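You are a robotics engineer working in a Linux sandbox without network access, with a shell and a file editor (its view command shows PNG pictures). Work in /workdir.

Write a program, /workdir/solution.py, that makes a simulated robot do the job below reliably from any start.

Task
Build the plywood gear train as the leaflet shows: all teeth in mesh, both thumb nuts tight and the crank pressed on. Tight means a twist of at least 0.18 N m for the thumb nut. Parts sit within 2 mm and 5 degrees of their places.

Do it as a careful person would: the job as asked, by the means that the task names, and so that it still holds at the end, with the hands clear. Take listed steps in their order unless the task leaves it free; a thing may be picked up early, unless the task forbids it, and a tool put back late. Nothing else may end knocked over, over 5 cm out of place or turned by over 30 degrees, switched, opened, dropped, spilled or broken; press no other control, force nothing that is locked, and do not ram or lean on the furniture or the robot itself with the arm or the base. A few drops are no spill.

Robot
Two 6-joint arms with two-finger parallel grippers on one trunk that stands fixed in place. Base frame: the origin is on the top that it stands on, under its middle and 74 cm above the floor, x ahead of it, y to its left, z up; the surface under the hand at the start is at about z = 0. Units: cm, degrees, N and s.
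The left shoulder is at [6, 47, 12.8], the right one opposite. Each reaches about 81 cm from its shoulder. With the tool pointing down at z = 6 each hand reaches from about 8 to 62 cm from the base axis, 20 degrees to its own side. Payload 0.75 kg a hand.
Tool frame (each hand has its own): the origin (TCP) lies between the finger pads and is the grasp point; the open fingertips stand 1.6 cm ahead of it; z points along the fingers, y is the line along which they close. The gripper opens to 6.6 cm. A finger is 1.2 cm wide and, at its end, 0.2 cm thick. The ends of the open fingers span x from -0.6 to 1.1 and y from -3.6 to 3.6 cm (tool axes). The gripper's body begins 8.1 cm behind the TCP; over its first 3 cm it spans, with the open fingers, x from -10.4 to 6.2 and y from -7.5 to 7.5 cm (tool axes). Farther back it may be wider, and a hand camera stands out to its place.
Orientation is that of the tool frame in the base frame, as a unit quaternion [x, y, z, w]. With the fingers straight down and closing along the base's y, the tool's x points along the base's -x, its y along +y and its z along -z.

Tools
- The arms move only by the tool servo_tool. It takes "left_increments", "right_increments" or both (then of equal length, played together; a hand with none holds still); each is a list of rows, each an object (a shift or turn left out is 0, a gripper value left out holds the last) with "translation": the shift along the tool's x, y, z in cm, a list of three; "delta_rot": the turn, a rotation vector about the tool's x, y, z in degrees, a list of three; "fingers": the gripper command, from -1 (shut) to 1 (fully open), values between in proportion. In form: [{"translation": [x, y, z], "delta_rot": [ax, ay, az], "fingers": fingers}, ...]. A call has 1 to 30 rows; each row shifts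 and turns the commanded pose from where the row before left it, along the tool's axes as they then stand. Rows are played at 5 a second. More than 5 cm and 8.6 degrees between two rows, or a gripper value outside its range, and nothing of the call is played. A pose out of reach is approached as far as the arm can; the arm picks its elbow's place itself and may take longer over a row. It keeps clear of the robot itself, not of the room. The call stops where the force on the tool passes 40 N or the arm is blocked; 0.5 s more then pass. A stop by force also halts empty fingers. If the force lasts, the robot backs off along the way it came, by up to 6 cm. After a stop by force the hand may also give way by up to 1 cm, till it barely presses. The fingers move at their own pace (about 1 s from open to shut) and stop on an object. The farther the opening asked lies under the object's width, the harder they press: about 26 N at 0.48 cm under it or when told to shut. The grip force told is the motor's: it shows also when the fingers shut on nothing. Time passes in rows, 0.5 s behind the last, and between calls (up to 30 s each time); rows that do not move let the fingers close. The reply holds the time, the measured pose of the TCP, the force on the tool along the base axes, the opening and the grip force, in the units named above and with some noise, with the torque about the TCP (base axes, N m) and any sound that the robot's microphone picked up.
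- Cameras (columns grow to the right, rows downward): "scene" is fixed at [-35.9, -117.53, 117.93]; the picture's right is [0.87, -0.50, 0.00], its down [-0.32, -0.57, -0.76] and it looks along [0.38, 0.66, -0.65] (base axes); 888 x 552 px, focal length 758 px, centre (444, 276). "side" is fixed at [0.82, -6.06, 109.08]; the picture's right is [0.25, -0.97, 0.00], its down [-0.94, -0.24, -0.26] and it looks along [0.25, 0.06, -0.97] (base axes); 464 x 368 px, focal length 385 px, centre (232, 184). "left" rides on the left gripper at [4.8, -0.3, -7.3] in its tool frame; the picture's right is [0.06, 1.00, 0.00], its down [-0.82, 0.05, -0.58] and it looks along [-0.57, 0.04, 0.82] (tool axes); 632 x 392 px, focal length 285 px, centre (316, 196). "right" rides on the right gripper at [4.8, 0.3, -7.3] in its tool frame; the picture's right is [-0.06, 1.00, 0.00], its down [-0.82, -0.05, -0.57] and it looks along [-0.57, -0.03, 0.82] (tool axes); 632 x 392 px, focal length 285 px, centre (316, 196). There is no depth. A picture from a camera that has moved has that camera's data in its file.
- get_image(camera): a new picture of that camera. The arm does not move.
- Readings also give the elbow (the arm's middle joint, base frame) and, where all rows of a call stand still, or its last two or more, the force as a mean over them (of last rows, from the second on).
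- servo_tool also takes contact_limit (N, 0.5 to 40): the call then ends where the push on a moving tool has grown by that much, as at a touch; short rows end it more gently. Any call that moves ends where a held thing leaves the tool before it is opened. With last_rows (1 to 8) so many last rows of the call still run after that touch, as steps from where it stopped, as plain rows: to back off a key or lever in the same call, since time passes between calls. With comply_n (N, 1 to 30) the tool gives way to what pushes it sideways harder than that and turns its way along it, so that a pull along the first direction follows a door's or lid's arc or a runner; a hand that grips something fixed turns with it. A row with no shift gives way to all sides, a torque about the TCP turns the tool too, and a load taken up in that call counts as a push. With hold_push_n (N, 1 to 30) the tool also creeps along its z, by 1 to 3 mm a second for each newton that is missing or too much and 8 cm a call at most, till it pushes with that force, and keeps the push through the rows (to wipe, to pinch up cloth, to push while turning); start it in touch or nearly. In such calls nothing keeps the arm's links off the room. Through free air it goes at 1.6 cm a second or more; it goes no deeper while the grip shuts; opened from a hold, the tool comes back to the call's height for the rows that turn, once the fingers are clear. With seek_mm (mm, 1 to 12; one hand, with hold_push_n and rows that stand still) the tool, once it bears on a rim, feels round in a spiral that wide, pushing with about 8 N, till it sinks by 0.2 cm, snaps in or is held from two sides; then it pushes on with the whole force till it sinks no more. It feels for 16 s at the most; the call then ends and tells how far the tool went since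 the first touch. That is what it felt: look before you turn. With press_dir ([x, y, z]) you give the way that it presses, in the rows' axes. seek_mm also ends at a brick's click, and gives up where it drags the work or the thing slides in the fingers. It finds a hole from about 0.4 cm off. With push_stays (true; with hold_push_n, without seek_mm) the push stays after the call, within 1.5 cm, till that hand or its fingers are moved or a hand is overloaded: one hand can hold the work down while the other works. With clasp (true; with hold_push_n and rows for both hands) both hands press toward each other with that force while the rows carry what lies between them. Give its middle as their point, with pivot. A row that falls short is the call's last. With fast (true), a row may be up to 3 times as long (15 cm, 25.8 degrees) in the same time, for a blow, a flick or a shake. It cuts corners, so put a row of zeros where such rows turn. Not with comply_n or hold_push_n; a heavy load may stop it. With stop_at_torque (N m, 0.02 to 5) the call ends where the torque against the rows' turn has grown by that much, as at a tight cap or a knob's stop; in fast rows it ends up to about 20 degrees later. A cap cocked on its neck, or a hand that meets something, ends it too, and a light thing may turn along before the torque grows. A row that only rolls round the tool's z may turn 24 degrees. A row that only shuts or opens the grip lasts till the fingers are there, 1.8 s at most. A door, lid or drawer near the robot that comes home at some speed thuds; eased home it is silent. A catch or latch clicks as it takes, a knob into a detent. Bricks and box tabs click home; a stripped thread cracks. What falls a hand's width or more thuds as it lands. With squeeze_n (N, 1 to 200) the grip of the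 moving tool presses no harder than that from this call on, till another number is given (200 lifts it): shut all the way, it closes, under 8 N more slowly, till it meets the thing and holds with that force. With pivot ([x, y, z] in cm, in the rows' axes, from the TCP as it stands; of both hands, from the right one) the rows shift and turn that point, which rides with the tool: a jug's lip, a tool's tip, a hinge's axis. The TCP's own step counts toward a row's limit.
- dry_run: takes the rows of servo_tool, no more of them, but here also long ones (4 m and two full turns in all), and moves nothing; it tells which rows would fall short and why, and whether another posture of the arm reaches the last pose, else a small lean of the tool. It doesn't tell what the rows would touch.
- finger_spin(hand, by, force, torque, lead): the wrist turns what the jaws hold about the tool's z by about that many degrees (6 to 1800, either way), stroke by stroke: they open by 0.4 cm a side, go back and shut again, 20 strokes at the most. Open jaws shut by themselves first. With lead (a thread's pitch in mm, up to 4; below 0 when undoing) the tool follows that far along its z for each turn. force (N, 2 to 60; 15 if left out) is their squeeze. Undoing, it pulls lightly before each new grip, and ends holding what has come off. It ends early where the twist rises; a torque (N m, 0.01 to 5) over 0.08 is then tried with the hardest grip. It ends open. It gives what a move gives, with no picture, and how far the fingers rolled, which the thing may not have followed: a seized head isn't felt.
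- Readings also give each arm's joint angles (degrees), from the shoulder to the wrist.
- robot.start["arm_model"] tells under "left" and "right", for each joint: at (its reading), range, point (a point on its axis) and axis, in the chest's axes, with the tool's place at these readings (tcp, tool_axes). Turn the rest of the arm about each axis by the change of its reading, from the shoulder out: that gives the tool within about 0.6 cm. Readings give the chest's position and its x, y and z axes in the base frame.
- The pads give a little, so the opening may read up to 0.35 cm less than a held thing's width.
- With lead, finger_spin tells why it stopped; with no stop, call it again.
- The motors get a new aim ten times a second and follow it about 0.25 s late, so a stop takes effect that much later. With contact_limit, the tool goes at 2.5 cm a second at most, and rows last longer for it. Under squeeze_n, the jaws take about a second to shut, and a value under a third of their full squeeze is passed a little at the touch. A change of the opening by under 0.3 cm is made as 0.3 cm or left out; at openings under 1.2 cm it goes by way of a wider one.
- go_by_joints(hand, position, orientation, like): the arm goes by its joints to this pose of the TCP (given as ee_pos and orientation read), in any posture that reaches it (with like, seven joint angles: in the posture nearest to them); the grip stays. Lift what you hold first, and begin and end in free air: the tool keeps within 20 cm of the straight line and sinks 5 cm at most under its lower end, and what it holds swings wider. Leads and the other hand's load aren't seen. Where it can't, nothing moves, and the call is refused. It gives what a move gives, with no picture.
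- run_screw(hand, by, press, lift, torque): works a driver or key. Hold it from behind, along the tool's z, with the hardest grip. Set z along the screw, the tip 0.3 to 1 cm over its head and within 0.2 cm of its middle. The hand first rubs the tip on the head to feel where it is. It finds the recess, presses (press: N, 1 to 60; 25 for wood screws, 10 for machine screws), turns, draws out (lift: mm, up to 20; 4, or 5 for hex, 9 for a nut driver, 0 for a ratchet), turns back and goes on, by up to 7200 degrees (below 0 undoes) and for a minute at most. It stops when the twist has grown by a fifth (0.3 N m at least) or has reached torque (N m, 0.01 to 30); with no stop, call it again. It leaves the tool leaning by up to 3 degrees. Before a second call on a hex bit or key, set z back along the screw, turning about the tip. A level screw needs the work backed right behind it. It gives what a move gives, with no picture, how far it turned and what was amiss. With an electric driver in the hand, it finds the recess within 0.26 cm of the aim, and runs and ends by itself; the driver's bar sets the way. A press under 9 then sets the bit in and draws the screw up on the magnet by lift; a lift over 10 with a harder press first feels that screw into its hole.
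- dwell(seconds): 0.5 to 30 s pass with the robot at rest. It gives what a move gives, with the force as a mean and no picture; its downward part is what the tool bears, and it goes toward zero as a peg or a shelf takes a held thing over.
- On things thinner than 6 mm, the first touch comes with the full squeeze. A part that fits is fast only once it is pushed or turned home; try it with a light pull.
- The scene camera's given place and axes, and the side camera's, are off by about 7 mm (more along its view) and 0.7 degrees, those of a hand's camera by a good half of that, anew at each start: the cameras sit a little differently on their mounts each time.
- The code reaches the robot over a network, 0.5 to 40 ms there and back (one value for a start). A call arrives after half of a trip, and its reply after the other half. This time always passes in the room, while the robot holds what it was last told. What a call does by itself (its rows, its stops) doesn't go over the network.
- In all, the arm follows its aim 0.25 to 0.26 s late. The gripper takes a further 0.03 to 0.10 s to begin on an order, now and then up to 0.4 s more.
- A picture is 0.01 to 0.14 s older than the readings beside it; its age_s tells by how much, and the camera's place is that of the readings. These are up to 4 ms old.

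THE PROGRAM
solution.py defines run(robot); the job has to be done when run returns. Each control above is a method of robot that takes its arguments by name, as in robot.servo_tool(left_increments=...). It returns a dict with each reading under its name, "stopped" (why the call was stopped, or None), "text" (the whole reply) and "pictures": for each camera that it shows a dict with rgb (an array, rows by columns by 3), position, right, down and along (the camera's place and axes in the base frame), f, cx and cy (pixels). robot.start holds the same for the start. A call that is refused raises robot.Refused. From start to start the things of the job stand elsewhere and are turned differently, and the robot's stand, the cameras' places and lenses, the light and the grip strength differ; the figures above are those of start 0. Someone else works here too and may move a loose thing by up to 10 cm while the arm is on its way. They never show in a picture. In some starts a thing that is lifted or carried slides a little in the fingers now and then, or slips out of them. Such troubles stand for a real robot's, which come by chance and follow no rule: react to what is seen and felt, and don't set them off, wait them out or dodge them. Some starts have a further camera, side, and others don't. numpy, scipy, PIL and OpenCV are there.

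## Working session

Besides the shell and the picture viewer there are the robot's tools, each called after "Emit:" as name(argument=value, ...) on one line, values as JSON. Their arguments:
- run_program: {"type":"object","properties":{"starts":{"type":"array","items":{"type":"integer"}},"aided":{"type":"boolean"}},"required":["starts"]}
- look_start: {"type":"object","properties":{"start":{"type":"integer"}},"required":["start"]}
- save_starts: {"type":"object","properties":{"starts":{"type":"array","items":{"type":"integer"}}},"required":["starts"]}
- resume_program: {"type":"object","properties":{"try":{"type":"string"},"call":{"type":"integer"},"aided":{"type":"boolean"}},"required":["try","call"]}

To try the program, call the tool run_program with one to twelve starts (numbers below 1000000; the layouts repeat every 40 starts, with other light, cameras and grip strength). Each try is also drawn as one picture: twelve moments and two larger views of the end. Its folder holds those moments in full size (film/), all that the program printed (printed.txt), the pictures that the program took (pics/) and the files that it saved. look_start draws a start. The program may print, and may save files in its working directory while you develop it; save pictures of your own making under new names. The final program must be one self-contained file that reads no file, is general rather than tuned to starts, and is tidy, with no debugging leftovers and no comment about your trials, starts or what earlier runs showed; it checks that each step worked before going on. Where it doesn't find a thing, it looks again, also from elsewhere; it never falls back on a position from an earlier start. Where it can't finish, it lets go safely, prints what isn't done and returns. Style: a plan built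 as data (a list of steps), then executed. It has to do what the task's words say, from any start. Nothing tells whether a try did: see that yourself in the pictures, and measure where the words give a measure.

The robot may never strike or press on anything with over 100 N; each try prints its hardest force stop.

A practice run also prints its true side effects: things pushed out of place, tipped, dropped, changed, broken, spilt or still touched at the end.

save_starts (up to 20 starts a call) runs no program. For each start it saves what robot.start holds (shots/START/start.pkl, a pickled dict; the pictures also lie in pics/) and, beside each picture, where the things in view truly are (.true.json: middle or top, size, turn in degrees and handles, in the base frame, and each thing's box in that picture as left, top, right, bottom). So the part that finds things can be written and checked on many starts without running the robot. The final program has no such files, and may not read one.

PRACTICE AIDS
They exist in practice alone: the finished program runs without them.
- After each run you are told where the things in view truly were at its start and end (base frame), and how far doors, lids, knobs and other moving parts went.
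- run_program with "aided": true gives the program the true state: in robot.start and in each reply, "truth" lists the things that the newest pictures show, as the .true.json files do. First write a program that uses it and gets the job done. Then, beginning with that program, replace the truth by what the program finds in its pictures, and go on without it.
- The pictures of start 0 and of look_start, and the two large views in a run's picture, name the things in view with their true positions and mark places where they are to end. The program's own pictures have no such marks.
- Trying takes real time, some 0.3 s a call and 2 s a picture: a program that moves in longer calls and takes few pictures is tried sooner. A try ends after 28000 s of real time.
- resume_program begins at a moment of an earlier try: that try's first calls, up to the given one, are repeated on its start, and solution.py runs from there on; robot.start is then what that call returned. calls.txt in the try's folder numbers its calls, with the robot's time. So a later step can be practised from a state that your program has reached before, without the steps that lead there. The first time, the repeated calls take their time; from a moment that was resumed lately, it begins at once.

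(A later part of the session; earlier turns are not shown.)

```bash
cd /workdir/dev; cat geo.py vis.py
```

```text
import cv2
import numpy as np
from scipy.spatial.transform import Rotation

cv2.setNumThreads(1)

# ---------------------------------------------------------------- geometry

X, Y, Z = np.eye(3)


def rot(vector):
    """Rotation matrix of a rotation vector in radians."""
    return cv2.Rodrigues(np.asarray(vector, float))[0]


def rotvec(matrix):
    """Rotation vector of a rotation matrix, in radians."""
    return Rotation.from_matrix(matrix).as_rotvec()


def turn(axis, degrees):
    return rot(np.asarray(axis) * np.radians(degrees))


def frame(place=(0, 0, 0), axes=None):
    pose = np.eye(4)
    pose[:3, 3] = place
    if axes is not None:
        pose[:3, :3] = axes
    return pose


def inv(pose):
    return frame(-pose[:3, :3].T @ pose[:3, 3], pose[:3, :3].T)


def carry(pose, points):
    return np.asarray(points, float) @ pose[:3, :3].T + pose[:3, 3]


def unit(vectors):
    vectors = np.asarray(vectors, float)
    return vectors / (np.linalg.norm(vectors, axis=-1, keepdims=True) + 1e-12)


def wrap(angle, period=360.0):
    return (angle + period / 2) % period - period / 2


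def heading(vector):
    return np.degrees(np.arctan2(vector[1], vector[0]))


def radial(angles):
    return np.stack([np.cos(angles), np.sin(angles), np.zeros_like(angles)], -1)


def difference(pose, other):
    """Shift and rotation vector that lead from other to pose."""
    return np.r_[pose[:3, 3] - other[:3, 3], rotvec(pose[:3, :3] @ other[:3, :3].T)]


def nudged(pose, step):
    return frame(pose[:3, 3] + step[:3], rot(step[3:6]) @ pose[:3, :3])
from geo import *

# ---------------------------------------------------------------- shapes

# Ranges of hue (degrees), saturation and value, with the table top as white and value 1.
COLOURS = {
    "plate": ((36, 75), (0.11, 0.36), (0.65, 9)),
    "wood": ((28, 40), (0.36, 0.60), (0.55, 9)),
    "bridge": ((30, 46), (0.28, 0.52), (0.95, 9)),
    "burnt": ((15, 38), (0.42, 1.1), (0.08, 0.80)),
    "brown": ((15, 30), (0.48, 0.72), (0.30, 1.6)),
    "orange": ((17, 31), (0.68, 1.1), (0.45, 9)),
    "yellow": ((38, 58), (0.52, 1.1), (0.40, 9)),
    "green": ((75, 135), (0.28, 1.1), (0.25, 9)),
    "blue": ((195, 235), (0.35, 1.1), (0.25, 9)),
    "red": ((-12, 12), (0.45, 1.1), (0.35, 9)),
    "black": ((-999, 999), (-1, 0.40), (-1, 0.52)),
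}
# Edges that are told by contrast alone: the inner side is the brighter one, or either is.
BRIGHTER, EITHER = "brighter", "either"
KINDS = list(COLOURS) + [BRIGHTER, EITHER]


def likeness(hsv, colour):
    """How well white-balanced HSV values suit a colour, from 0 to 1."""
    hue = np.where(hsv[..., 0] > 300, hsv[..., 0] - 360, hsv[..., 0])
    result = 1.0
    for values, (low, high), soft in zip((hue, hsv[..., 1], hsv[..., 2]), COLOURS[colour], (6, 0.1, 0.2)):
        result = result * np.clip(np.minimum(values - low, high - values) / soft + 0.7, 0, 1)
    return result


class Lathe:
    """A convex turned solid; its profile lists (radius, height) from the bottom up."""

    def __init__(self, profile, colour, bore=0.0, top=None, pose=None):
        self.profile, self.colour, self.bore, self.top = np.array(profile, float), colour, bore, top
        self.pose = np.eye(4) if pose is None else pose
        self.radius = self.profile[:, 0].max()
        self.span = self.profile[0, 1], self.profile[-1, 1]

    def edges(self, eye):
        """Yields points, tangents, outward directions and the kind of each edge seen from eye."""
        rise = np.diff(self.profile, axis=0)
        normals = np.vstack([[0, -1], unit(np.c_[rise[:, 1], -rise[:, 0]]), [0, 1]])
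        for i, (radius, height) in enumerate(self.profile):
            out = radial(np.linspace(0, 2 * np.pi, int(16 + 24 * radius), endpoint=False))
            points, along = radius * out + height * Z, np.cross(Z, out)
            below, above = (n[0] * out + n[1] * Z for n in normals[i:i + 2])
            sees_below, sees_above = (np.sum(n * (eye - points), 1) > 0 for n in (below, above))
            rim = sees_below != sees_above
            yield points[rim], along[rim], (below + above)[rim], self.colour
            if self.top and i == len(rise):
                crease = sees_below & sees_above
                yield points[crease], along[crease], out[crease], self.top
        distance, bearing = np.hypot(*eye[:2]) + 1e-9, np.arctan2(eye[1], eye[0])
        for (radius, height), (wider, higher), (n_out, n_up) in zip(self.profile, rise, normals[1:]):
            cosine = (radius - n_up * (eye[2] - height) / n_out) / distance
            if abs(cosine) < 1:
                count = max(1, int(higher / 0.16))
                share = ((np.arange(count) + 0.5) / count)[:, None]
                for out in radial(bearing + np.arccos(cosine) * np.array([-1, 1])):
                    along = np.tile(wider * out + higher * Z, (count, 1))
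                    yield radius * out + height * Z + share * along, along, np.tile(out, (count, 1)), self.colour
        if self.bore and not self.span[0] < eye[2] < self.span[1]:
            yield bore_edge((0, 0, self.span[int(eye[2] > self.span[1])]), self.bore)

    def hides(self, points, eye, margin):
        start, stop = slab(points[:, 2], eye[2], self.span[0] + 0.03, self.span[1] - 0.03)
        ray = (eye - points)[:, :2]
        nearest = np.clip(-np.sum(points[:, :2] * ray, 1) / (np.sum(ray * ray, 1) + 1e-9), start, stop)
        gap = np.linalg.norm(points[:, :2] + nearest[:, None] * ray, axis=1)
        return (start < stop) & (gap < self.radius + margin)


class Prism:
    """A flat solid; its outline runs anticlockwise and its bores are (x, y, radius)."""

    def __init__(self, outline, span, colour, side, bores=(), spacing=0.25, crease=None, rounding=0.0):
        outline = np.c_[np.array(outline, float), np.zeros(len(outline))]
        self.span, self.colour, self.side, self.bores = span, colour, side, bores
        self.crease, self.rounding, self.pose = crease, rounding, np.eye(4)
        self.box = np.array([outline.min(0), outline.max(0)])
        self.radius = np.linalg.norm(outline, axis=1).max()
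        self.round = np.ptp(self.box[:, 0]) > 0.9 * np.ptp(self.box[:, 1]) > 0.8 * np.ptp(self.box[:, 0])
        points, along = [], []
        for a, b in zip(outline, np.roll(outline, -1, axis=0)):
            count = max(1, int(np.linalg.norm(b - a) / spacing))
            points += [a + (b - a) * (k + 0.5) / count for k in range(count)]
            along += [unit(b - a)] * count
        self.points, self.along = np.array(points), np.array(along)
        self.out = np.cross(self.along, Z)

    def edges(self, eye):
        if self.span[0] < eye[2] < self.span[1]:
            return
        up = Z if eye[2] > self.span[1] else -Z
        near, far = self.span[::-1] if eye[2] > self.span[1] else self.span
        front = np.sum(self.out * (eye - self.points), 1) > 0
        for chosen, height, face, kind in ((~front, near, up, self.colour), (front, far, -up, self.side)):
            points, along, out = self.points[chosen] + height * Z, self.along[chosen], self.out[chosen]
            if self.rounding and kind == self.colour:
                normal = unit(np.cross(along, eye - points))
                normal *= np.sign(np.sum(normal * (out + face), 1))[:, None]
                points = points + self.rounding * (normal - out - face)
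            if kind:
                yield points, along, out + face, kind
        if self.crease:
            yield self.points[front] + near * Z, self.along[front], self.out[front], self.crease
        for x, y, radius in self.bores:
            yield bore_edge((x, y, near), radius)

    def hides(self, points, eye, margin):
        if self.round:
            return Lathe.hides(self, points, eye, margin)
        start, stop = slab(points[:, 2], eye[2], self.span[0] + 0.03, self.span[1] - 0.03)
        for k in (0, 1):
            first, last = slab(points[:, k], eye[k], self.box[0, k] - margin, self.box[1, k] + margin)
            start, stop = np.maximum(start, first), np.minimum(stop, last)
        return start < stop


def slab(values, target, low, high):
    """The stretch of the lines from values to target that lies between low and high."""
    ends = (np.array([[low], [high]]) - values) / (target - values + 1e-9)
    return np.maximum(ends.min(0), 0.0), np.minimum(ends.max(0), 1.0)


def bore_edge(middle, radius):
    out = radial(np.linspace(0, 2 * np.pi, 28, endpoint=False))
    return middle + radius * out, np.cross(Z, out), -out, BRIGHTER


# ---------------------------------------------------------------- pictures

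class View:
    """A white-balanced picture. Its pose places the camera in the frame that the fits use."""

    def __init__(self, picture, white, pose):
        self.rgb = cv2.GaussianBlur(picture["rgb"].astype(np.float32), (0, 0), 0.6) / np.float32(white)
        self.f, self.centre = picture["f"], np.array([picture["cx"], picture["cy"]]) - 0.5
        self.pose = pose
        self.clear = np.zeros(self.rgb.shape[:2], np.uint8)
        self.clear[2:-2, 2:-2] = 1

    def pixels(self, points):
        local = carry(inv(self.pose), points)
        return self.centre + self.f * local[..., :2] / np.maximum(local[..., 2:], 0.2)

    def rays(self, pixels):
        flat = (np.asarray(pixels, float) - self.centre) / self.f
        return np.concatenate([flat, np.ones_like(flat[..., :1])], -1) @ self.pose[:3, :3].T

    def on_level(self, pixels, height):
        rays, eye = self.rays(pixels), self.pose[:3, 3]
        return eye + rays * (height - eye[2]) / np.minimum(rays[..., 2:], -0.05)

    def shows(self, pixels):
        spots = np.clip(np.round(pixels).astype(int), 0, np.array(self.clear.shape[::-1]) - 1)
        return self.clear[spots[..., 1], spots[..., 0]] > 0

    def colours(self, pixels):
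        pixels = np.float32(pixels)
        return cv2.remap(self.rgb, pixels[..., 0], pixels[..., 1], cv2.INTER_LINEAR, borderMode=cv2.BORDER_REPLICATE)

    def edge_strength(self, pixels, normals, kinds, reach):
        """Along each normal: how much each offset looks like an edge of its kind, and where that edge is."""
        offsets = np.arange(-reach - 3, reach + 4)
        spots = pixels[:, None] + offsets[None, :, None] * normals[:, None]
        rgb = self.colours(spots)
        hsv, light = cv2.cvtColor(rgb, cv2.COLOR_RGB2HSV), rgb.mean(2)
        slope = np.linalg.norm(rgb[:, 2:] - rgb[:, :-2], axis=2)
        before, peak, after = slope[:, 1:-3], slope[:, 2:-2], slope[:, 3:-1]
        inner, outer = slice(1, -5), slice(5, -1)
        suits = np.ones_like(peak)
        for index in np.unique(kinds):
            rows, kind = kinds == index, KINDS[index]
            if kind in COLOURS:
                like = likeness(hsv[rows], kind)
                inside = np.maximum(like[:, inner], like[:, :-6])
                suits[rows] = inside * (1 - 0.75 * np.minimum(like[:, outer], like[:, 6:]))
            elif kind == BRIGHTER:
                suits[rows] = np.clip(4 * (light[rows, inner] / (light[rows, outer] + 0.02) - 1.03), 0, 1)
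        contrast = peak / (light[:, 3:-3] + 0.25)
        clear = self.shows(spots)
        strength = suits * contrast / (contrast + 0.15) * (contrast > 0.04) * (clear[:, inner] & clear[:, outer])
        strength *= (peak >= before) & (peak > after) & (peak >= 0.8 * np.maximum(slope[:, :-4], slope[:, 4:]))
        shift = np.clip(0.5 * (after - before) / (2 * peak - before - after + 1e-6), -0.5, 0.5)
        return strength, offsets[3:-3] + shift


def placed(body, pose):
    return [(solid, pose @ solid.pose) for solid in body]


def outline_samples(view, solids, blockers=()):
    """The visible edge points of placed solids, their outward normals and kinds, and whose they are."""
    eye, chunks = view.pose[:3, 3], []
    for owner, (solid, pose) in enumerate(solids):
        for points, along, out, kind in solid.edges(carry(inv(pose), eye)):
            tags = np.tile([KINDS.index(kind), owner], (len(points), 1))
            chunks.append(np.c_[carry(pose, points), along @ pose[:3, :3].T, out @ pose[:3, :3].T, tags])
    table = np.vstack(chunks + [np.zeros((0, 11))])
    table = table[view.shows(view.pixels(table[:, :3]))]
    for owner, (solid, pose) in enumerate([*solids, *blockers]):
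        back = inv(pose)
        starts = table[:, :3] + 0.12 * unit(eye - table[:, :3])
        margin = 0.05 if owner < len(solids) else 0.15
        table = table[~solid.hides(carry(back, starts), carry(back, eye), margin) | (table[:, 10] == owner)]
    normals = unit(np.cross(table[:, 3:6], table[:, :3] - eye))
    normals *= np.sign(np.sum(normals * table[:, 6:9], 1))[:, None]
    return table[:, :3], normals, table[:, 9].astype(int), table[:, 10].astype(int)


class Fit:
    """Fits the pose of a model to the edges in a view.

    The model is a list of (body, pose in the model, spins): a body that spins may turn about its own z.
    slack is how far the guess may be off: three shifts in cm and three turns in degrees."""

    def __init__(self, view, model, guess, slack, reaches=(12, 6, 3), blockers=()):
        self.view, self.model, self.pose, self.blockers = view, model, guess, blockers
        self.spins = np.zeros(len(model))
        self.support, self.count, self.covariance = 0.0, 0, np.eye(6)
        slack = np.r_[slack[:3], np.radians(slack[3:]), [np.radians(4) if m[2] else 1e-5 for m in model]]
        for reach in reaches:
            self.improve(guess, slack, reach)

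    def body_poses(self):
        return [self.pose @ pose @ frame(axes=rot(Z * spin)) for (_, pose, _), spin in zip(self.model, self.spins)]

    def improve(self, guess, slack, reach):
        view, poses = self.view, self.body_poses()
        solids = [item for (body, _, _), pose in zip(self.model, poses) for item in placed(body, pose)]
        bodies = np.array([k for k, (body, _, _) in enumerate(self.model) for _ in body])
        points, normals, kinds, owners = outline_samples(view, solids, self.blockers)
        self.support, self.count = 0.0, 0
        if len(points) < 8:
            return
        owners, rows = bodies[owners], np.arange(len(points))
        across = (normals @ view.pose[:3, :3])[:, :2]
        scale = view.f / carry(inv(view.pose), points)[:, 2] / np.linalg.norm(across, axis=1)
        pixels, across = view.pixels(points), unit(across)
        strength, offsets = view.edge_strength(pixels, across, kinds, reach)
        jacobian = np.zeros((len(points), len(slack)))
        jacobian[:, :3], jacobian[:, 3:6] = normals, np.cross(points - self.pose[:3, 3], normals)
        axes = np.array(poses)[owners]
        jacobian[rows, 6 + owners] = np.sum(np.cross(axes[:, :3, 2], points - axes[:, :3, 3]) * normals, 1)
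        jacobian *= scale[:, None]
        drift, step = np.r_[difference(self.pose, guess), self.spins], np.zeros(len(slack))
        for width in np.geomspace(0.7 * reach, max(0.18 * reach, 0.6), 6):
            misses = offsets - (jacobian @ step)[:, None]
            votes = strength * np.exp(-0.5 * (misses / width) ** 2)
            best = votes.argmax(1)
            weighted = jacobian.T * votes[rows, best] / max(width, 1.0) ** 2
            information = weighted @ jacobian + np.diag(slack ** -2.0)
            step = np.linalg.solve(information, weighted @ offsets[rows, best] - drift / slack ** 2)
        self.pose, self.spins = nudged(self.pose, step), self.spins + step[6:]
        self.covariance = np.linalg.inv(information)[:6, :6]
        self.misses = offsets[rows, best] - jacobian @ step
        self.hits = (strength[rows, best] > 0.12) & (np.abs(self.misses) < 1.2)
        self.owners, self.count, self.support = owners, int(self.hits.sum()), float(self.hits.mean())
        self.debug = pixels + across * (jacobian @ step)[:, None], across, points, kinds

    def doubt(self, point):
        """Standard deviation in cm of a point given in the model's frame."""
        lever = np.c_[np.eye(3), np.cross(np.eye(3), self.pose[:3, :3] @ point).T]
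        return float(np.sqrt(np.trace(lever @ self.covariance @ lever.T)))
```

```bash
cd /workdir/dev; cat mod.py dbg.py mont.py kin.py cal.py fing.py cal2.py
```

```text
from vis import *

def rod(radius, low, high, colour, **more):
    return Lathe([(radius, low), (radius, high)], colour, **more)

PG=dict(x1=5.19,x0=-10.2,y1=14.0,y0=-13.0,th=1.8,rd=0.2,yy=6.0,yr=-5.6,bx=-5.889,by=2.6,sl=11.7,sr=-10.7,ha=5.1,hb=2.6,hs=5.7,ra=0.4,rt=0.2,ch=0.32,rs=0.29,gx=0.0)
def plate_body(g):
    peg=lambda x,y,h: Lathe([(g['ra'],0),(g['ra'],h-g['ch']),(g['rt'],h)],'wood',pose=frame((x,y,0)))
    stud=lambda y: Lathe([(g['rs'],0),(g['rs'],g['hs'])],EITHER,pose=frame((0,y,0)))
    board=Prism([(g['x0'],g['y0']),(g['x1'],g['y0']),(g['x1'],g['y1']),(g['x0'],g['y1'])],(-g['th'],0),'plate',None,rounding=g['rd'],spacing=0.3)
    return [board,peg(0,g['yy'],g['ha']),peg(0,0,g['ha']),peg(0,g['yr'],g['ha']),peg(g['bx'],g['by'],g['hb']),stud(g['sl']),stud(g['sr'])]

FINGER_HULLS = (
    [(0.77, 0, 1.62), (0.77, 0.22, 1.62), (-0.2, 0, 1.62), (2.0, 2.7, -4.3), (-2.6, 0.65, -5), (-2, 6, -4.3), (2.0, 0.5, -4.3)],
    [(2.9, 0.5, -4.6), (2.9, 3.2, -4.6), (-2.6, 0.65, -5), (-2, 9, -5)],
)
def mask_fingers(view,tool,width):
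    for side in (1,-1):
        for hull in FINGER_HULLS:
            pts=(np.array(hull)+(0,width/2,0))*(1,side,1)
            px=cv2.convexHull(np.round(view.pixels(carry(tool,pts))).astype(np.int32))
            cv2.fillConvexPoly(view.clear,px,0); cv2.polylines(view.clear,[px],True,0,2)

GG=dict(m=0.4,add=0.4,ded=0.5,w0=0.29,w1=0.275,w2=0.10,v0=0.29,v1=0.275,v2=0.10,t=0.6,T=1.8,bore=0.42,hub=1.0,hh=3.0,sr=0.6,st=0.45,sc=0.25,sh=4.3,ph=0.0)
def teeth(n,g,w,phase=0):
    r=n*0.2; prof=[(r-g['ded'],w[0]),(r,w[1]),(r+g['add'],w[2])]
    one=[(a,-b) for a,b in prof]+prof[::-1]
    return [(turn(Z,phase+360*k/n)@[a,b,0])[:2] for k in range(n) for a,b in one]
def gear_body(name,g):
    w=(g['w0'],g['w1'],g['w2']); v=(g['v0'],g['v1'],g['v2'])
    n={'yellow':20,'green':20,'red':18,'blue':14}[name]
    wheel=Prism(teeth(n,g,w),(0,g['t']),name,'burnt',crease=name,spacing=0.3)
    if n==20: return [wheel,Prism(teeth(10,g,v,g['ph']),(g['t'],g['T']),BRIGHTER,'burnt',crease=name,bores=[(0,0,g['bore'])],spacing=0.2)]
    if n==18: return [wheel,rod(g['hub'],g['t'],g['T'],EITHER,bore=g['bore'],top=BRIGHTER)]
    return [wheel,rod(g['hub'],g['t'],g['hh'],EITHER),Lathe([(g['sr'],g['hh']),(g['sr'],g['sh']-g['sc']),(g['st'],g['sh'])],'wood')]
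SG=dict(r=1.0,h=2.2,bore=0.42)
def tube_body(colour,g): return [rod(g['r'],0,g['h'],colour,bore=g['bore'],top=BRIGHTER)]
NG=dict(r=1.4,h=1.3,bore=0.3,z0=0.)
def nut_body(g): return [Prism(g['r']*radial(np.radians(np.arange(0,360,30)))[:,:2],(g['z0'],g['h']),'yellow','yellow',crease=BRIGHTER,bores=[(0,0,g['bore'])],spacing=0.17)]
BG=dict(L=12.4,W=1.2,t=0.6,c=1.0,b1=0.34,b2=0.44,ring=0.85,yy=5.5,yg=-0.5,yr=-6.1,ys=11.2)
def bridge_body(g):
    c=g['c']; out=[np.array([sx*(g['W']-c),sy*(g['L']-c)])+c*radial(np.radians(a0+a))[:2] for sx,sy,a0 in((1,1,0),(-1,1,90),(-1,-1,180),(1,-1,270)) for a in np.linspace(0,90,5)]
    holes=[(0,g['ys'],g['b1']),(0,-g['ys'],g['b1'])]+[(0,g[k],g['b2']) for k in('yy','yg','yr')]
    return [Prism(out,(0,g['t']),'bridge','burnt',crease='bridge',bores=holes,spacing=0.3)]+[rod(g['ring'],g['t'],g['t']+.005,col,pose=frame((0,g[k],0))) for k,col in(('yy','yellow'),('yg','green'),('yr','red'))]
CG=dict(r=1.2,h=1.2,bore=0.6,L=2.7,W=0.8,t=0.6,n=0.42,nz=1.1,k=0.75,kz=1.65,kt=2.75,ke=0.55,H=3.0)
def crank_body(g):
    arm=[(0.9,g['W']),(0.9,-g['W'])]+[(g['L']+g['W']*np.cos(a),g['W']*np.sin(a)) for a in np.radians(np.linspace(-90,90,7))]
    at=frame((g['L'],0,0))
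    return [rod(g['r'],0,g['h'],'orange',bore=g['bore']),Prism(arm,(0,g['t']),'burnt','burnt',spacing=0.15),Lathe([(g['n'],g['nz']),(g['k'],g['kz']),(g['k'],g['kt']),(g['ke'],g['H'])],'wood',pose=at),rod(g['n'],g['t'],g['nz'],'wood',pose=at)]
from vis import *
from mont import montage
import pickle
np.set_printoptions(precision=2,suppress=True,linewidth=200)
def campose(p): 
    return frame(p['position'],Rotation.from_matrix(np.array([p['right'],p['down'],p['along']]).T).as_matrix())
def toolpose(r,h): return frame(r[h+'_ee_pos'],Rotation.from_quat(r[h+'_orientation']).as_matrix())
def draw(view,fits,s=2,gamma=0.8,crop=None):
    im=(np.clip(view.rgb[:,:,::-1]*0.48,0,1)**gamma*255).astype(np.uint8)
    im[view.clear==0]=im[view.clear==0]//2+np.uint8([50,0,0])
    im=cv2.resize(im,None,fx=s,fy=s,interpolation=cv2.INTER_CUBIC)
    for f in fits:
        if not hasattr(f,'debug'): continue
        for p,h in zip(f.debug[0],f.hits):
            cv2.circle(im,tuple(np.round(((p+.5)*s-.5)*8).astype(int)),8,(0,255,0) if h else (255,0,255),-1,cv2.LINE_AA,3)
    if crop is not None:
        x,y,w,h=crop; x=int(np.clip(x-w/2,0,632-w));y=int(np.clip(y-h/2,0,392-h)); im=im[int(y*s):int((y+h)*s),int(x*s):int((x+w)*s)]
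    return im
def white0(rgb):
    a=cv2.blur(rgb.astype(np.float32),(3,3))[:200:2,::2].reshape(-1,3)+1
    c=np.c_[np.log(a[:,0]/a[:,1]),np.log(a[:,2]/a[:,1])]
    k=(np.abs(c[:,0]-c[:,1])<0.36)&(a[:,1]>70)&(a.max(1)<235)
    return np.median(a[k],axis=0)
import sys, cv2, numpy as np
def montage(ims, cols, scale=1.0, labels=None):
    ims=[cv2.resize(i,None,fx=scale,fy=scale,interpolation=cv2.INTER_AREA if scale<1 else cv2.INTER_CUBIC) for i in ims]
    h=max(i.shape[0] for i in ims); w=max(i.shape[1] for i in ims)
    rows=(len(ims)+cols-1)//cols
    M=np.zeros((rows*h,cols*w,3),np.uint8)
    for k,i in enumerate(ims):
        r,c=divmod(k,cols)
        M[r*h:r*h+i.shape[0],c*w:c*w+i.shape[1]]=i
        if labels: 
            cv2.putText(M,str(labels[k]),(c*w+4,r*h+16),0,0.5,(0,0,0),3)
            cv2.putText(M,str(labels[k]),(c*w+4,r*h+16),0,0.5,(0,255,255),1)
    return M
if __name__=='__main__':
    out,cols,scale=sys.argv[1],int(sys.argv[2]),float(sys.argv[3])
    fs=sys.argv[4:]
    cv2.imwrite(out,montage([cv2.imread(f) for f in fs],cols,scale,[f.replace('pics/','').replace('.png','')[-22:] for f in fs]))
import numpy as np
from scipy.spatial.transform import Rotation as Rot
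DOWN=np.diag([-1.,1,-1])
def rot(v): return Rot.from_rotvec(v).as_matrix()
def rotvec(R): return Rot.from_matrix(R).as_rotvec()
def Ry(a): return rot([0,np.radians(a),0])
def Rz(a): return rot([0,0,np.radians(a)])
def ori(yaw,tilt=0): return Rz(yaw)@Ry(-tilt)@DOWN
def pose(r,h): return np.array(r[h+'_ee_pos']),Rot.from_quat(r[h+'_orientation']).as_matrix()
J6=[0,1,3,4,5,6]
class Kin:
    def __init__(s,start,h):
        m=start['arm_model'][h]; c=np.array(start['chest position'])
        s.q0=np.array(m['at'])[J6]; s.pt=np.array(m['point'])[J6]+c
        s.ax=np.array(m['axis'])[J6]; s.ax/=np.linalg.norm(s.ax,axis=1)[:,None]
        s.p0=np.array(m['tcp'])+c; s.R0=Rot.from_matrix(np.array(m['tool_axes']).T).as_matrix()
        s.lim=np.array(m['range'])[J6]
    def fk(s,q,jac=False):
        R=np.eye(3);t=np.zeros(3);A=[];P=[]
        for j in range(6):
            A.append(R@s.ax[j]);P.append(R@s.pt[j]+t)
            Q=rot(s.ax[j]*np.radians(q[j]-s.q0[j]))
            t=t+R@(s.pt[j]-Q@s.pt[j]);R=R@Q
        p=R@s.p0+t;R=R@s.R0
        if not jac: return p,R
        A=np.array(A);return p,R,np.vstack([np.cross(A,p-np.array(P)).T,A.T])
    def ik(s,p,R,q):
        q=np.array(q,float)
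        for i in range(40):
            p1,R1,J=s.fk(q,True); e=np.r_[p-p1,rotvec(R@R1.T)]
            if np.abs(e).max()<1e-6: break
            d=np.degrees(np.linalg.solve(J,e)); q+=d/max(1,np.abs(d).max()/20)
        return q
from dbg import *
from mod import *
from scipy.spatial import cKDTree
g,M,groups,NOM=pickle.load(open('fing.pkl','rb'))
def mount(s,h):
    m=M[groups[(s,h)]]; return nudged(NOM[h],np.r_[m[:3],np.radians(m[3:])])
def mkview(s,h,e,white=None):
    tool=campose(e['pic'])@inv(NOM[h])
    v=View(e['pic'],white0(e['pic']['rgb']) if white is None else white,tool@mount(s,h)); mask_fingers(v,tool,e['reading'][h+'_width']); v.tool=tool
    return v
def find_plate(views):
    best=(-1e9,)
    for yaw in range(-30,31,3):
        gx,gy=np.meshgrid(np.arange(0,60,.5),np.arange(-40,40,.5),indexing='ij')
        P=np.stack([gx,gy,np.full_like(gx,1.8)],-1)@turn(Z,yaw).T
        S=0
        for v in views:
            px=v.pixels(P); S=S+(likeness(cv2.cvtColor(v.colours(px),cv2.COLOR_RGB2HSV),'plate')-.4)*v.shows(px)
        B=cv2.boxFilter(np.float32(S),-1,(53,31),normalize=False,borderType=cv2.BORDER_CONSTANT)
        i=np.unravel_index(B.argmax(),B.shape)
        best=max(best,(B[i],yaw,tuple(P[i])))
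    R=turn(Z,best[1]); return frame(np.array(best[2])-R@[-2.5,.6,0],R)
def calibrate(items,make,G,free,its=3):
    # items: (view,fit); model = [(make(G),eye,False)]
    for it in range(its):
        n=len(free); H=np.zeros((n,n)); b=np.zeros(n); R=[]
        bodies=[make(G)]+[make({**G,k:G[k]+2e-3}) for k in free]
        for item in items:
            v,f=item[:2]; prior=item[2] if len(item)>2 else np.full(6,1e-6)
            f=item[1]=Fit(v,[(bodies[0],np.eye(4),False)],f.pose,np.array([1,1,1,5,5,5.]),reaches=(3,))
            px,ac=f.debug[:2]; k=f.hits; m=(px+ac*f.misses[:,None])[k]; kinds=f.debug[3][k]
            def res(body,pose):
                P,N,K,O=outline_samples(v,placed(body,pose)); p=v.pixels(P); a=unit((N@v.pose[:3,:3])[:,:2])
                d,j=cKDTree(np.c_[p,a*8,K*50]).query(np.c_[px[k],ac[k]*8,kinds*50])
                return np.where(d<1.0,np.sum((m-p[j])*a[j],1),np.nan)
            r=res(bodies[0],f.pose)
            J=np.array([(res(B,f.pose)-r)/2e-3 for B in bodies[1:]]+[(res(bodies[0],nudged(f.pose,e*1e-4))-r)/1e-4 for e in np.eye(6)]).T
            ok=np.isfinite(J).all(1)&(np.abs(J[:,:n]).max(1)<200); J=J[ok]; r=r[ok]; W=1/(1+(r/.4)**2); A=J.T*W@J; c=-J.T*W@r
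            Q=A[:n,n:]@np.linalg.inv(A[n:,n:]+np.diag(prior)); H+=A[:n,:n]-Q@A[n:,:n]; b+=c[:n]-Q@c[n:]; R+=list(r)
        C=np.linalg.inv(H+np.eye(n)*3); d=C@b
        for k,x in zip(free,d): G[k]+=x
        print('med',round(np.median(np.abs(R)),3),{k:round(float(G[k]),3) for k in free})
    print('sd',{k:round(float(x),3) for k,x in zip(free,np.sqrt(np.diag(C)))})
if __name__=='__main__':
    import time
    ims=[];items=[];out={}
    body=plate_body(PG)
    for s in (0,2,8):
        D=pickle.load(open(f'/workdir/runs/006_start{s}/log.pkl','rb'))
        for h in('right','left'):
            E=[e for e in D['log'] if 'pic' in e and e['hand']==h]
            W=np.median([white0(e['pic']['rgb']) for e in E],0)
            V=[mkview(s,h,e,W) for e in E]
            P=find_plate(V[:6]); print(s,h,P[:3,3],heading(P[:,0]))
            for e,v in zip(E,V):
                t=time.time()
                f=Fit(v,[(body,np.eye(4),False)],P,np.array([2,2,1,3,3,5.]),reaches=(30,16,8,3))
                if e['tag']=='base' and f.support>.6: items.append([v,f])
                if e['tag']=='base' and s==0: ims.append(draw(v,[f],1)); print(round(f.support,2),f.count,f.pose[:3,3],np.degrees(rotvec(f.pose[:3,:3])),round(f.doubt(np.array([0,0,5.])),3),round(time.time()-t,2))
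    cv2.imwrite('../tmp/m.png',montage(ims[::3],3))
    print(len(items))
    calibrate(items,plate_body,PG,[k for k in PG if k not in('th','yy','gx')])
from dbg import *
from scipy.optimize import least_squares
data=[];groups={}
def add(g,h,r,p):
    data.append([groups.setdefault((g,h),len(groups)),h,r[h+'_width'],View(p,white0(p['rgb']),inv(toolpose(r,h))@campose(p))])
for s in (0,2,8):
    D=pickle.load(open(f'/workdir/runs/006_start{s}/log.pkl','rb'))
    for e in D['log']:
        if e['tag']=='fingers': add(s,e['hand'],e['reading'],e['pic'])
for s in range(1,40):
    if s in (2,8): continue
    st=pickle.load(open(f'/workdir/shots/{s}/start.pkl','rb'))
    for h in('left','right'): add(s,h,st,st['pictures'][h])
NOM={h:np.mean([d[3].pose for d in data if d[1]==h],0) for h in('left','right')}
for h in NOM: NOM[h][:3,:3]=Rotation.from_matrix(NOM[h][:3,:3]).as_matrix()
def lines(g,w):
    xa,ya,za,xb,yb,xe,ye,xc,yc,yi=g
    out=[]
    for sg in(1,-1):
        f=lambda x,y,z:np.array([x,sg*(w/2+y),z])
        segs=[(f(xa,ya,za),f(xc,yc,-2),np.linspace(.05,.75,12),np.array([1,sg,1.])),(f(xb,yb,za),f(xe,ye,-3),np.linspace(.03,.9,16),np.array([0,-sg,0.])),(f(xa,yi,za),f(xb,yb,za),np.linspace(.15,.85,6),np.array([0,-sg,0.]))]
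        for a,b,t,o in segs:
            out.append(np.c_[a+(b-a)*t[:,None],np.tile(b-a,(len(t),1)),np.tile(o,(len(t),1))])
    return np.vstack(out)
g=np.array([.6,.2,1.6,-.6,0,-3.4,0.1,1.7,2.6,0]); M=np.zeros((len(groups),6))
def cam(h,m): return nudged(NOM[h],np.r_[m[:3],np.radians(m[3:])])
for reach in (22,14,8,4,3):
    meas=[]
    for k,h,w,v in data:
        v.pose=cam(h,M[k]); L=lines(g,w); P=L[:,:3]
        N=unit(np.cross(L[:,3:6],P-v.pose[:3,3])); N*=np.sign(np.sum(N*L[:,6:],1))[:,None]
        ac=unit((N@v.pose[:3,:3])[:,:2]); px=v.pixels(P)
        S,O=v.edge_strength(px,ac,np.full(len(P),KINDS.index('black')),reach)
        b=S.argmax(1); i=np.arange(len(P))
        meas.append((px+ac*O[i,b][:,None],ac,(S[i,b]>0.2)*(w>1)))
    def res1(g,m,d,me):
        k,h,w,v=d; v.pose=cam(h,m); return np.sum((v.pixels(lines(g,w)[:,:3])-me[0])*me[1],1)*me[2]
    for it in range(4):
        n=len(g)+M.size; H=np.zeros((n,n)); b=np.zeros(n); allr=[]
        for d,me in zip(data,meas):
            k=d[0]; r=res1(g,M[k],d,me); x=np.r_[g,M[k]]; J=np.array([(res1((x+1e-4*e)[:10],(x+1e-4*e)[10:],d,me)-r)/1e-4 for e in np.eye(16)]).T
            W=1/(1+(r/(reach/8))**2); ix=np.r_[np.arange(10),10+6*k+np.arange(6)]
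            H[np.ix_(ix,ix)]+=J.T*W@J; b[ix]-=J.T*W@r; allr+=list(r[me[2]>0])
        pr=np.r_[np.full(10,1e-3),np.tile([1/.25**2]*3+[1/.25**2]*3,len(M))]
        dx=np.linalg.solve(H+np.diag(pr),b-pr*np.r_[np.zeros(10),M.ravel()]); g=g+dx[:10]; M=M+dx[10:].reshape(-1,6)
    print(reach,g.round(3),np.median(np.abs(allr)),M.mean(0),M.std(0))
print(M[:6]); print(np.abs(M).max(0))
ims=[]
for k,h,w,v in [data[i] for i in (0,2,4,31)]:
    v.pose=cam(h,M[k]); im=draw(v,[],1.5)
    for p in v.pixels(lines(g,w)[:,:3]): cv2.circle(im,tuple(np.round((p+.5)*1.5).astype(int)),1,(0,255,0),-1)
    ims.append(im)
cv2.imwrite('../tmp/m.png',montage(ims,2))
pickle.dump((g,M,groups,NOM),open('fing.pkl','wb'))
from cal import *
import json,glob,sys
def v5(n,h):
    c=json.load(open(f'/workdir/runs/005_start0/pics/{n:03d}_{h}.json')); c['rgb']=cv2.imread(f'/workdir/runs/005_start0/pics/{n:03d}_{h}.png')[:,:,::-1]
    v=mkview(0,h,dict(pic=c,reading={h+'_width':6.59}))
    e={'right':[-.17,.1,.08,-.68,-1.16,.87],'left':[-.23,0,-.16,.34,-1,-.86]}[h]
    v.pose=nudged(v.tool,np.r_[e[:3],np.radians(e[3:])])@inv(v.tool)@v.pose
    return v
ims=[]
def go(make,G,free,pics,pose,spin=[0],its=4,size=150,tilt=1.):
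    items=[]
    for n,h in pics:
        v=v5(n,h); P=pose(n) if callable(pose) else pose
        f=max((Fit(v,[(make(G),np.eye(4),False)],P@frame(axes=turn(Z,a)),np.array([1,1,.3,tilt,tilt,8.]),reaches=(14,8,5,3)) for a in spin),key=lambda f:f.count)
        print(n,round(f.support,2),f.count,f.pose[:3,3],np.degrees(rotvec(f.pose[:3,:3])))
        items.append([v,f,np.r_[1,1,10,3e3,3e3,1]*.1])
    calibrate(items,make,G,free,its)
    for v,f,_ in items[:2]: ims.append(cv2.resize(draw(v,[f],3,crop=(*v.pixels(f.pose[:3,3]+[0,0,.6]),size,size)),(450,450)))
L,R='left','right'
w=sys.argv[1]
if w=='a':
    go(lambda g:gear_body('green',g),dict(GG),['add','ded','w0','w1','w2','v0','v1','v2','t','T','bore','ph'],[(57,L),(60,L),(69,L),(71,L)],frame((38.7,23.9,0),turn(Z,99)),spin=[0,9,18,27],size=220)
    go(lambda g:gear_body('yellow',g),dict(GG),['ded','w0','w1','w2','v0','v1','v2','t','T','bore','ph'],[(80,L),(82,L),(32,R),(39,R)],frame((16.9,4.9,0),turn(Z,123)),spin=[0,9,18,27],size=220)
    go(lambda g:gear_body('blue',g),dict(GG),['ded','w0','w1','w2','t','hub','hh','sr','st','sc','sh'],[(63,L),(65,L),(37,R)],frame((23.8,39.9,0),turn(Z,75)),spin=[0,8,16])
    go(lambda g:gear_body('red',g),dict(GG),['ded','w0','w1','w2','hub','bore'],[(54,R)],frame((5,-28.8,0),turn(Z,130)),spin=[0,7,14],size=200)
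    go(lambda g:tube_body('brown',g),dict(SG),['h','bore'],[(69,L),(71,L)],frame((28.4,27.4,0)),size=100)
    go(lambda g:tube_body('brown',g),dict(SG,h=1.1),['h','bore'],[(74,L),(77,L)],frame((28.4,14,0)),size=100)
    go(lambda g:tube_body('black',g),dict(SG,h=4.1,bore=.35),['h','bore'],[(50,R),(44,R),(54,R)],frame((21.4,-11.8,0)),size=100)
else:
    go(nut_body,dict(NG),['h','bore'],[(29,R),(27,R),(17,R),(15,R)],lambda n:frame((35.1,-27.7,0),turn(Z,-39)) if n>20 else frame((54.5,-24.2,0),turn(Z,37)),spin=[0,15],size=110)
    go(bridge_body,dict(BG),['L','W','t','c','b1','b2','ring','yy','yg','yr'],[(46,R),(37,R),(44,R),(32,R),(60,L),(57,L)],frame((48.7,4.6,1.4),turn(Z,4)),size=200)
    Rc=turn(Z,-18)@turn(X,90)
    go(crank_body,dict(CG),[k for k in CG if k!='r'],[(13,R),(15,R),(17,R),(20,R),(22,R),(24,R)],frame(np.array([47.6,-31.4,1.0])-Rc@[1.15,0,1.5]+[0,0,.2],Rc),size=130,tilt=8)
cv2.imwrite('../tmp/m.png',montage(ims,4))
```

```bash
cd /workdir/dev; sed -i 's/\[(50,R),(44,R),(54,R)\]/[(50,R),(54,R)]/' cal2.py; python cal2.py b 2>&1 | tail -50
```

```text
29 0.79 76 [ 35.03 -27.98   0.17] [  0.53  -0.53 -39.74]
27 1.0 64 [ 34.81 -27.64   0.06] [  0.07  -0.1  -39.3 ]
17 0.76 71 [ 54.27 -24.08   0.35] [ 0.23 -0.57 46.98]
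15 0.78 78 [ 54.39 -24.1    0.27] [ 0.29 -0.63 50.66]
med 0.2 {'h': 1.178, 'bore': 0.316}
med 0.157 {'h': 1.087, 'bore': 0.32}
med 0.143 {'h': 0.985, 'bore': 0.32}
med 0.162 {'h': 0.94, 'bore': 0.32}
sd {'h': 0.048, 'bore': 0.006}
46 0.82 418 [48.93  4.32  1.6 ] [ 0.13 -0.63  3.03]
37 0.86 220 [48.34  5.02  1.54] [-0.   -0.58  4.76]
44 0.87 257 [48.62  4.71  1.78] [ 0.16 -0.55  3.7 ]
32 0.73 323 [48.45  4.98  1.65] [-0.1  -0.61  4.22]
60 0.79 248 [48.59  4.92  1.57] [-0.08 -0.3   4.94]
57 0.92 246 [48.6   4.51  1.4 ] [ 0.01 -0.56  4.09]
med 0.156 {'L': 12.403, 'W': 1.206, 't': 0.587, 'c': 0.941, 'b1': 0.322, 'b2': 0.425, 'ring': 0.921, 'yy': 5.504, 'yg': -0.499, 'yr': -6.096}
med 0.083 {'L': 12.404, 'W': 1.207, 't': 0.584, 'c': 0.926, 'b1': 0.317, 'b2': 0.421, 'ring': 0.93, 'yy': 5.507, 'yg': -0.489, 'yr': -6.093}
med 0.076 {'L': 12.403, 'W': 1.207, 't': 0.583, 'c': 0.919, 'b1': 0.316, 'b2': 0.42, 'ring': 0.932, 'yy': 5.507, 'yg': -0.487, 'yr': -6.091}
med 0.073 {'L': 12.403, 'W': 1.206, 't': 0.583, 'c': 0.917, 'b1': 0.316, 'b2': 0.42, 'ring': 0.933, 'yy': 5.507, 'yg': -0.487, 'yr': -6.09}
sd {'L': 0.026, 'W': 0.015, 't': 0.015, 'c': 0.061, 'b1': 0.008, 'b2': 0.008, 'ring': 0.008, 'yy': 0.03, 'yg': 0.046, 'yr': 0.032}
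13 0.74 134 [ 47.09 -29.41   1.15] [ 92.8  -11.   -19.23]
15 0.8 137 [ 46.85 -29.39   1.21] [ 91.14  -8.66 -19.85]
17 0.8 133 [ 46.76 -29.38   1.22] [ 91.   -10.11 -18.56]
20 0.74 127 [ 46.98 -29.55   1.21] [ 89.84  -9.29 -20.06]
22 0.88 147 [ 46.88 -29.71   1.21] [ 90.9   -9.02 -20.13]
24 0.86 142 [ 47.1  -29.57   1.5 ] [ 90.77  -9.68 -20.45]
med 0.184 {'h': 1.201, 'bore': 0.607, 'L': 2.703, 'W': 0.796, 't': 0.596, 'n': 0.444, 'nz': 1.122, 'k': 0.771, 'kz': 1.665, 'kt': 2.743, 'ke': 0.564, 'H': 2.986}
med 0.164 {'h': 1.202, 'bore': 0.609, 'L': 2.701, 'W': 0.794, 't': 0.595, 'n': 0.463, 'nz': 1.139, 'k': 0.783, 'kz': 1.683, 'kt': 2.757, 'ke': 0.58, 'H': 2.977}
med 0.146 {'h': 1.202, 'bore': 0.611, 'L': 2.701, 'W': 0.795, 't': 0.596, 'n': 0.476, 'nz': 1.155, 'k': 0.789, 'kz': 1.695, 'kt': 2.764, 'ke': 0.598, 'H': 2.973}
med 0.132 {'h': 1.202, 'bore': 0.612, 'L': 2.701, 'W': 0.796, 't': 0.596, 'n': 0.483, 'nz': 1.167, 'k': 0.791, 'kz': 1.697, 'kt': 2.769, 'ke': 0.605, 'H': 2.972}
sd {'h': 0.009, 'bore': 0.009, 'L': 0.016, 'W': 0.013, 't': 0.01, 'n': 0.009, 'nz': 0.023, 'k': 0.006, 'kz': 0.029, 'kt': 0.033, 'ke': 0.03, 'H': 0.016}
```

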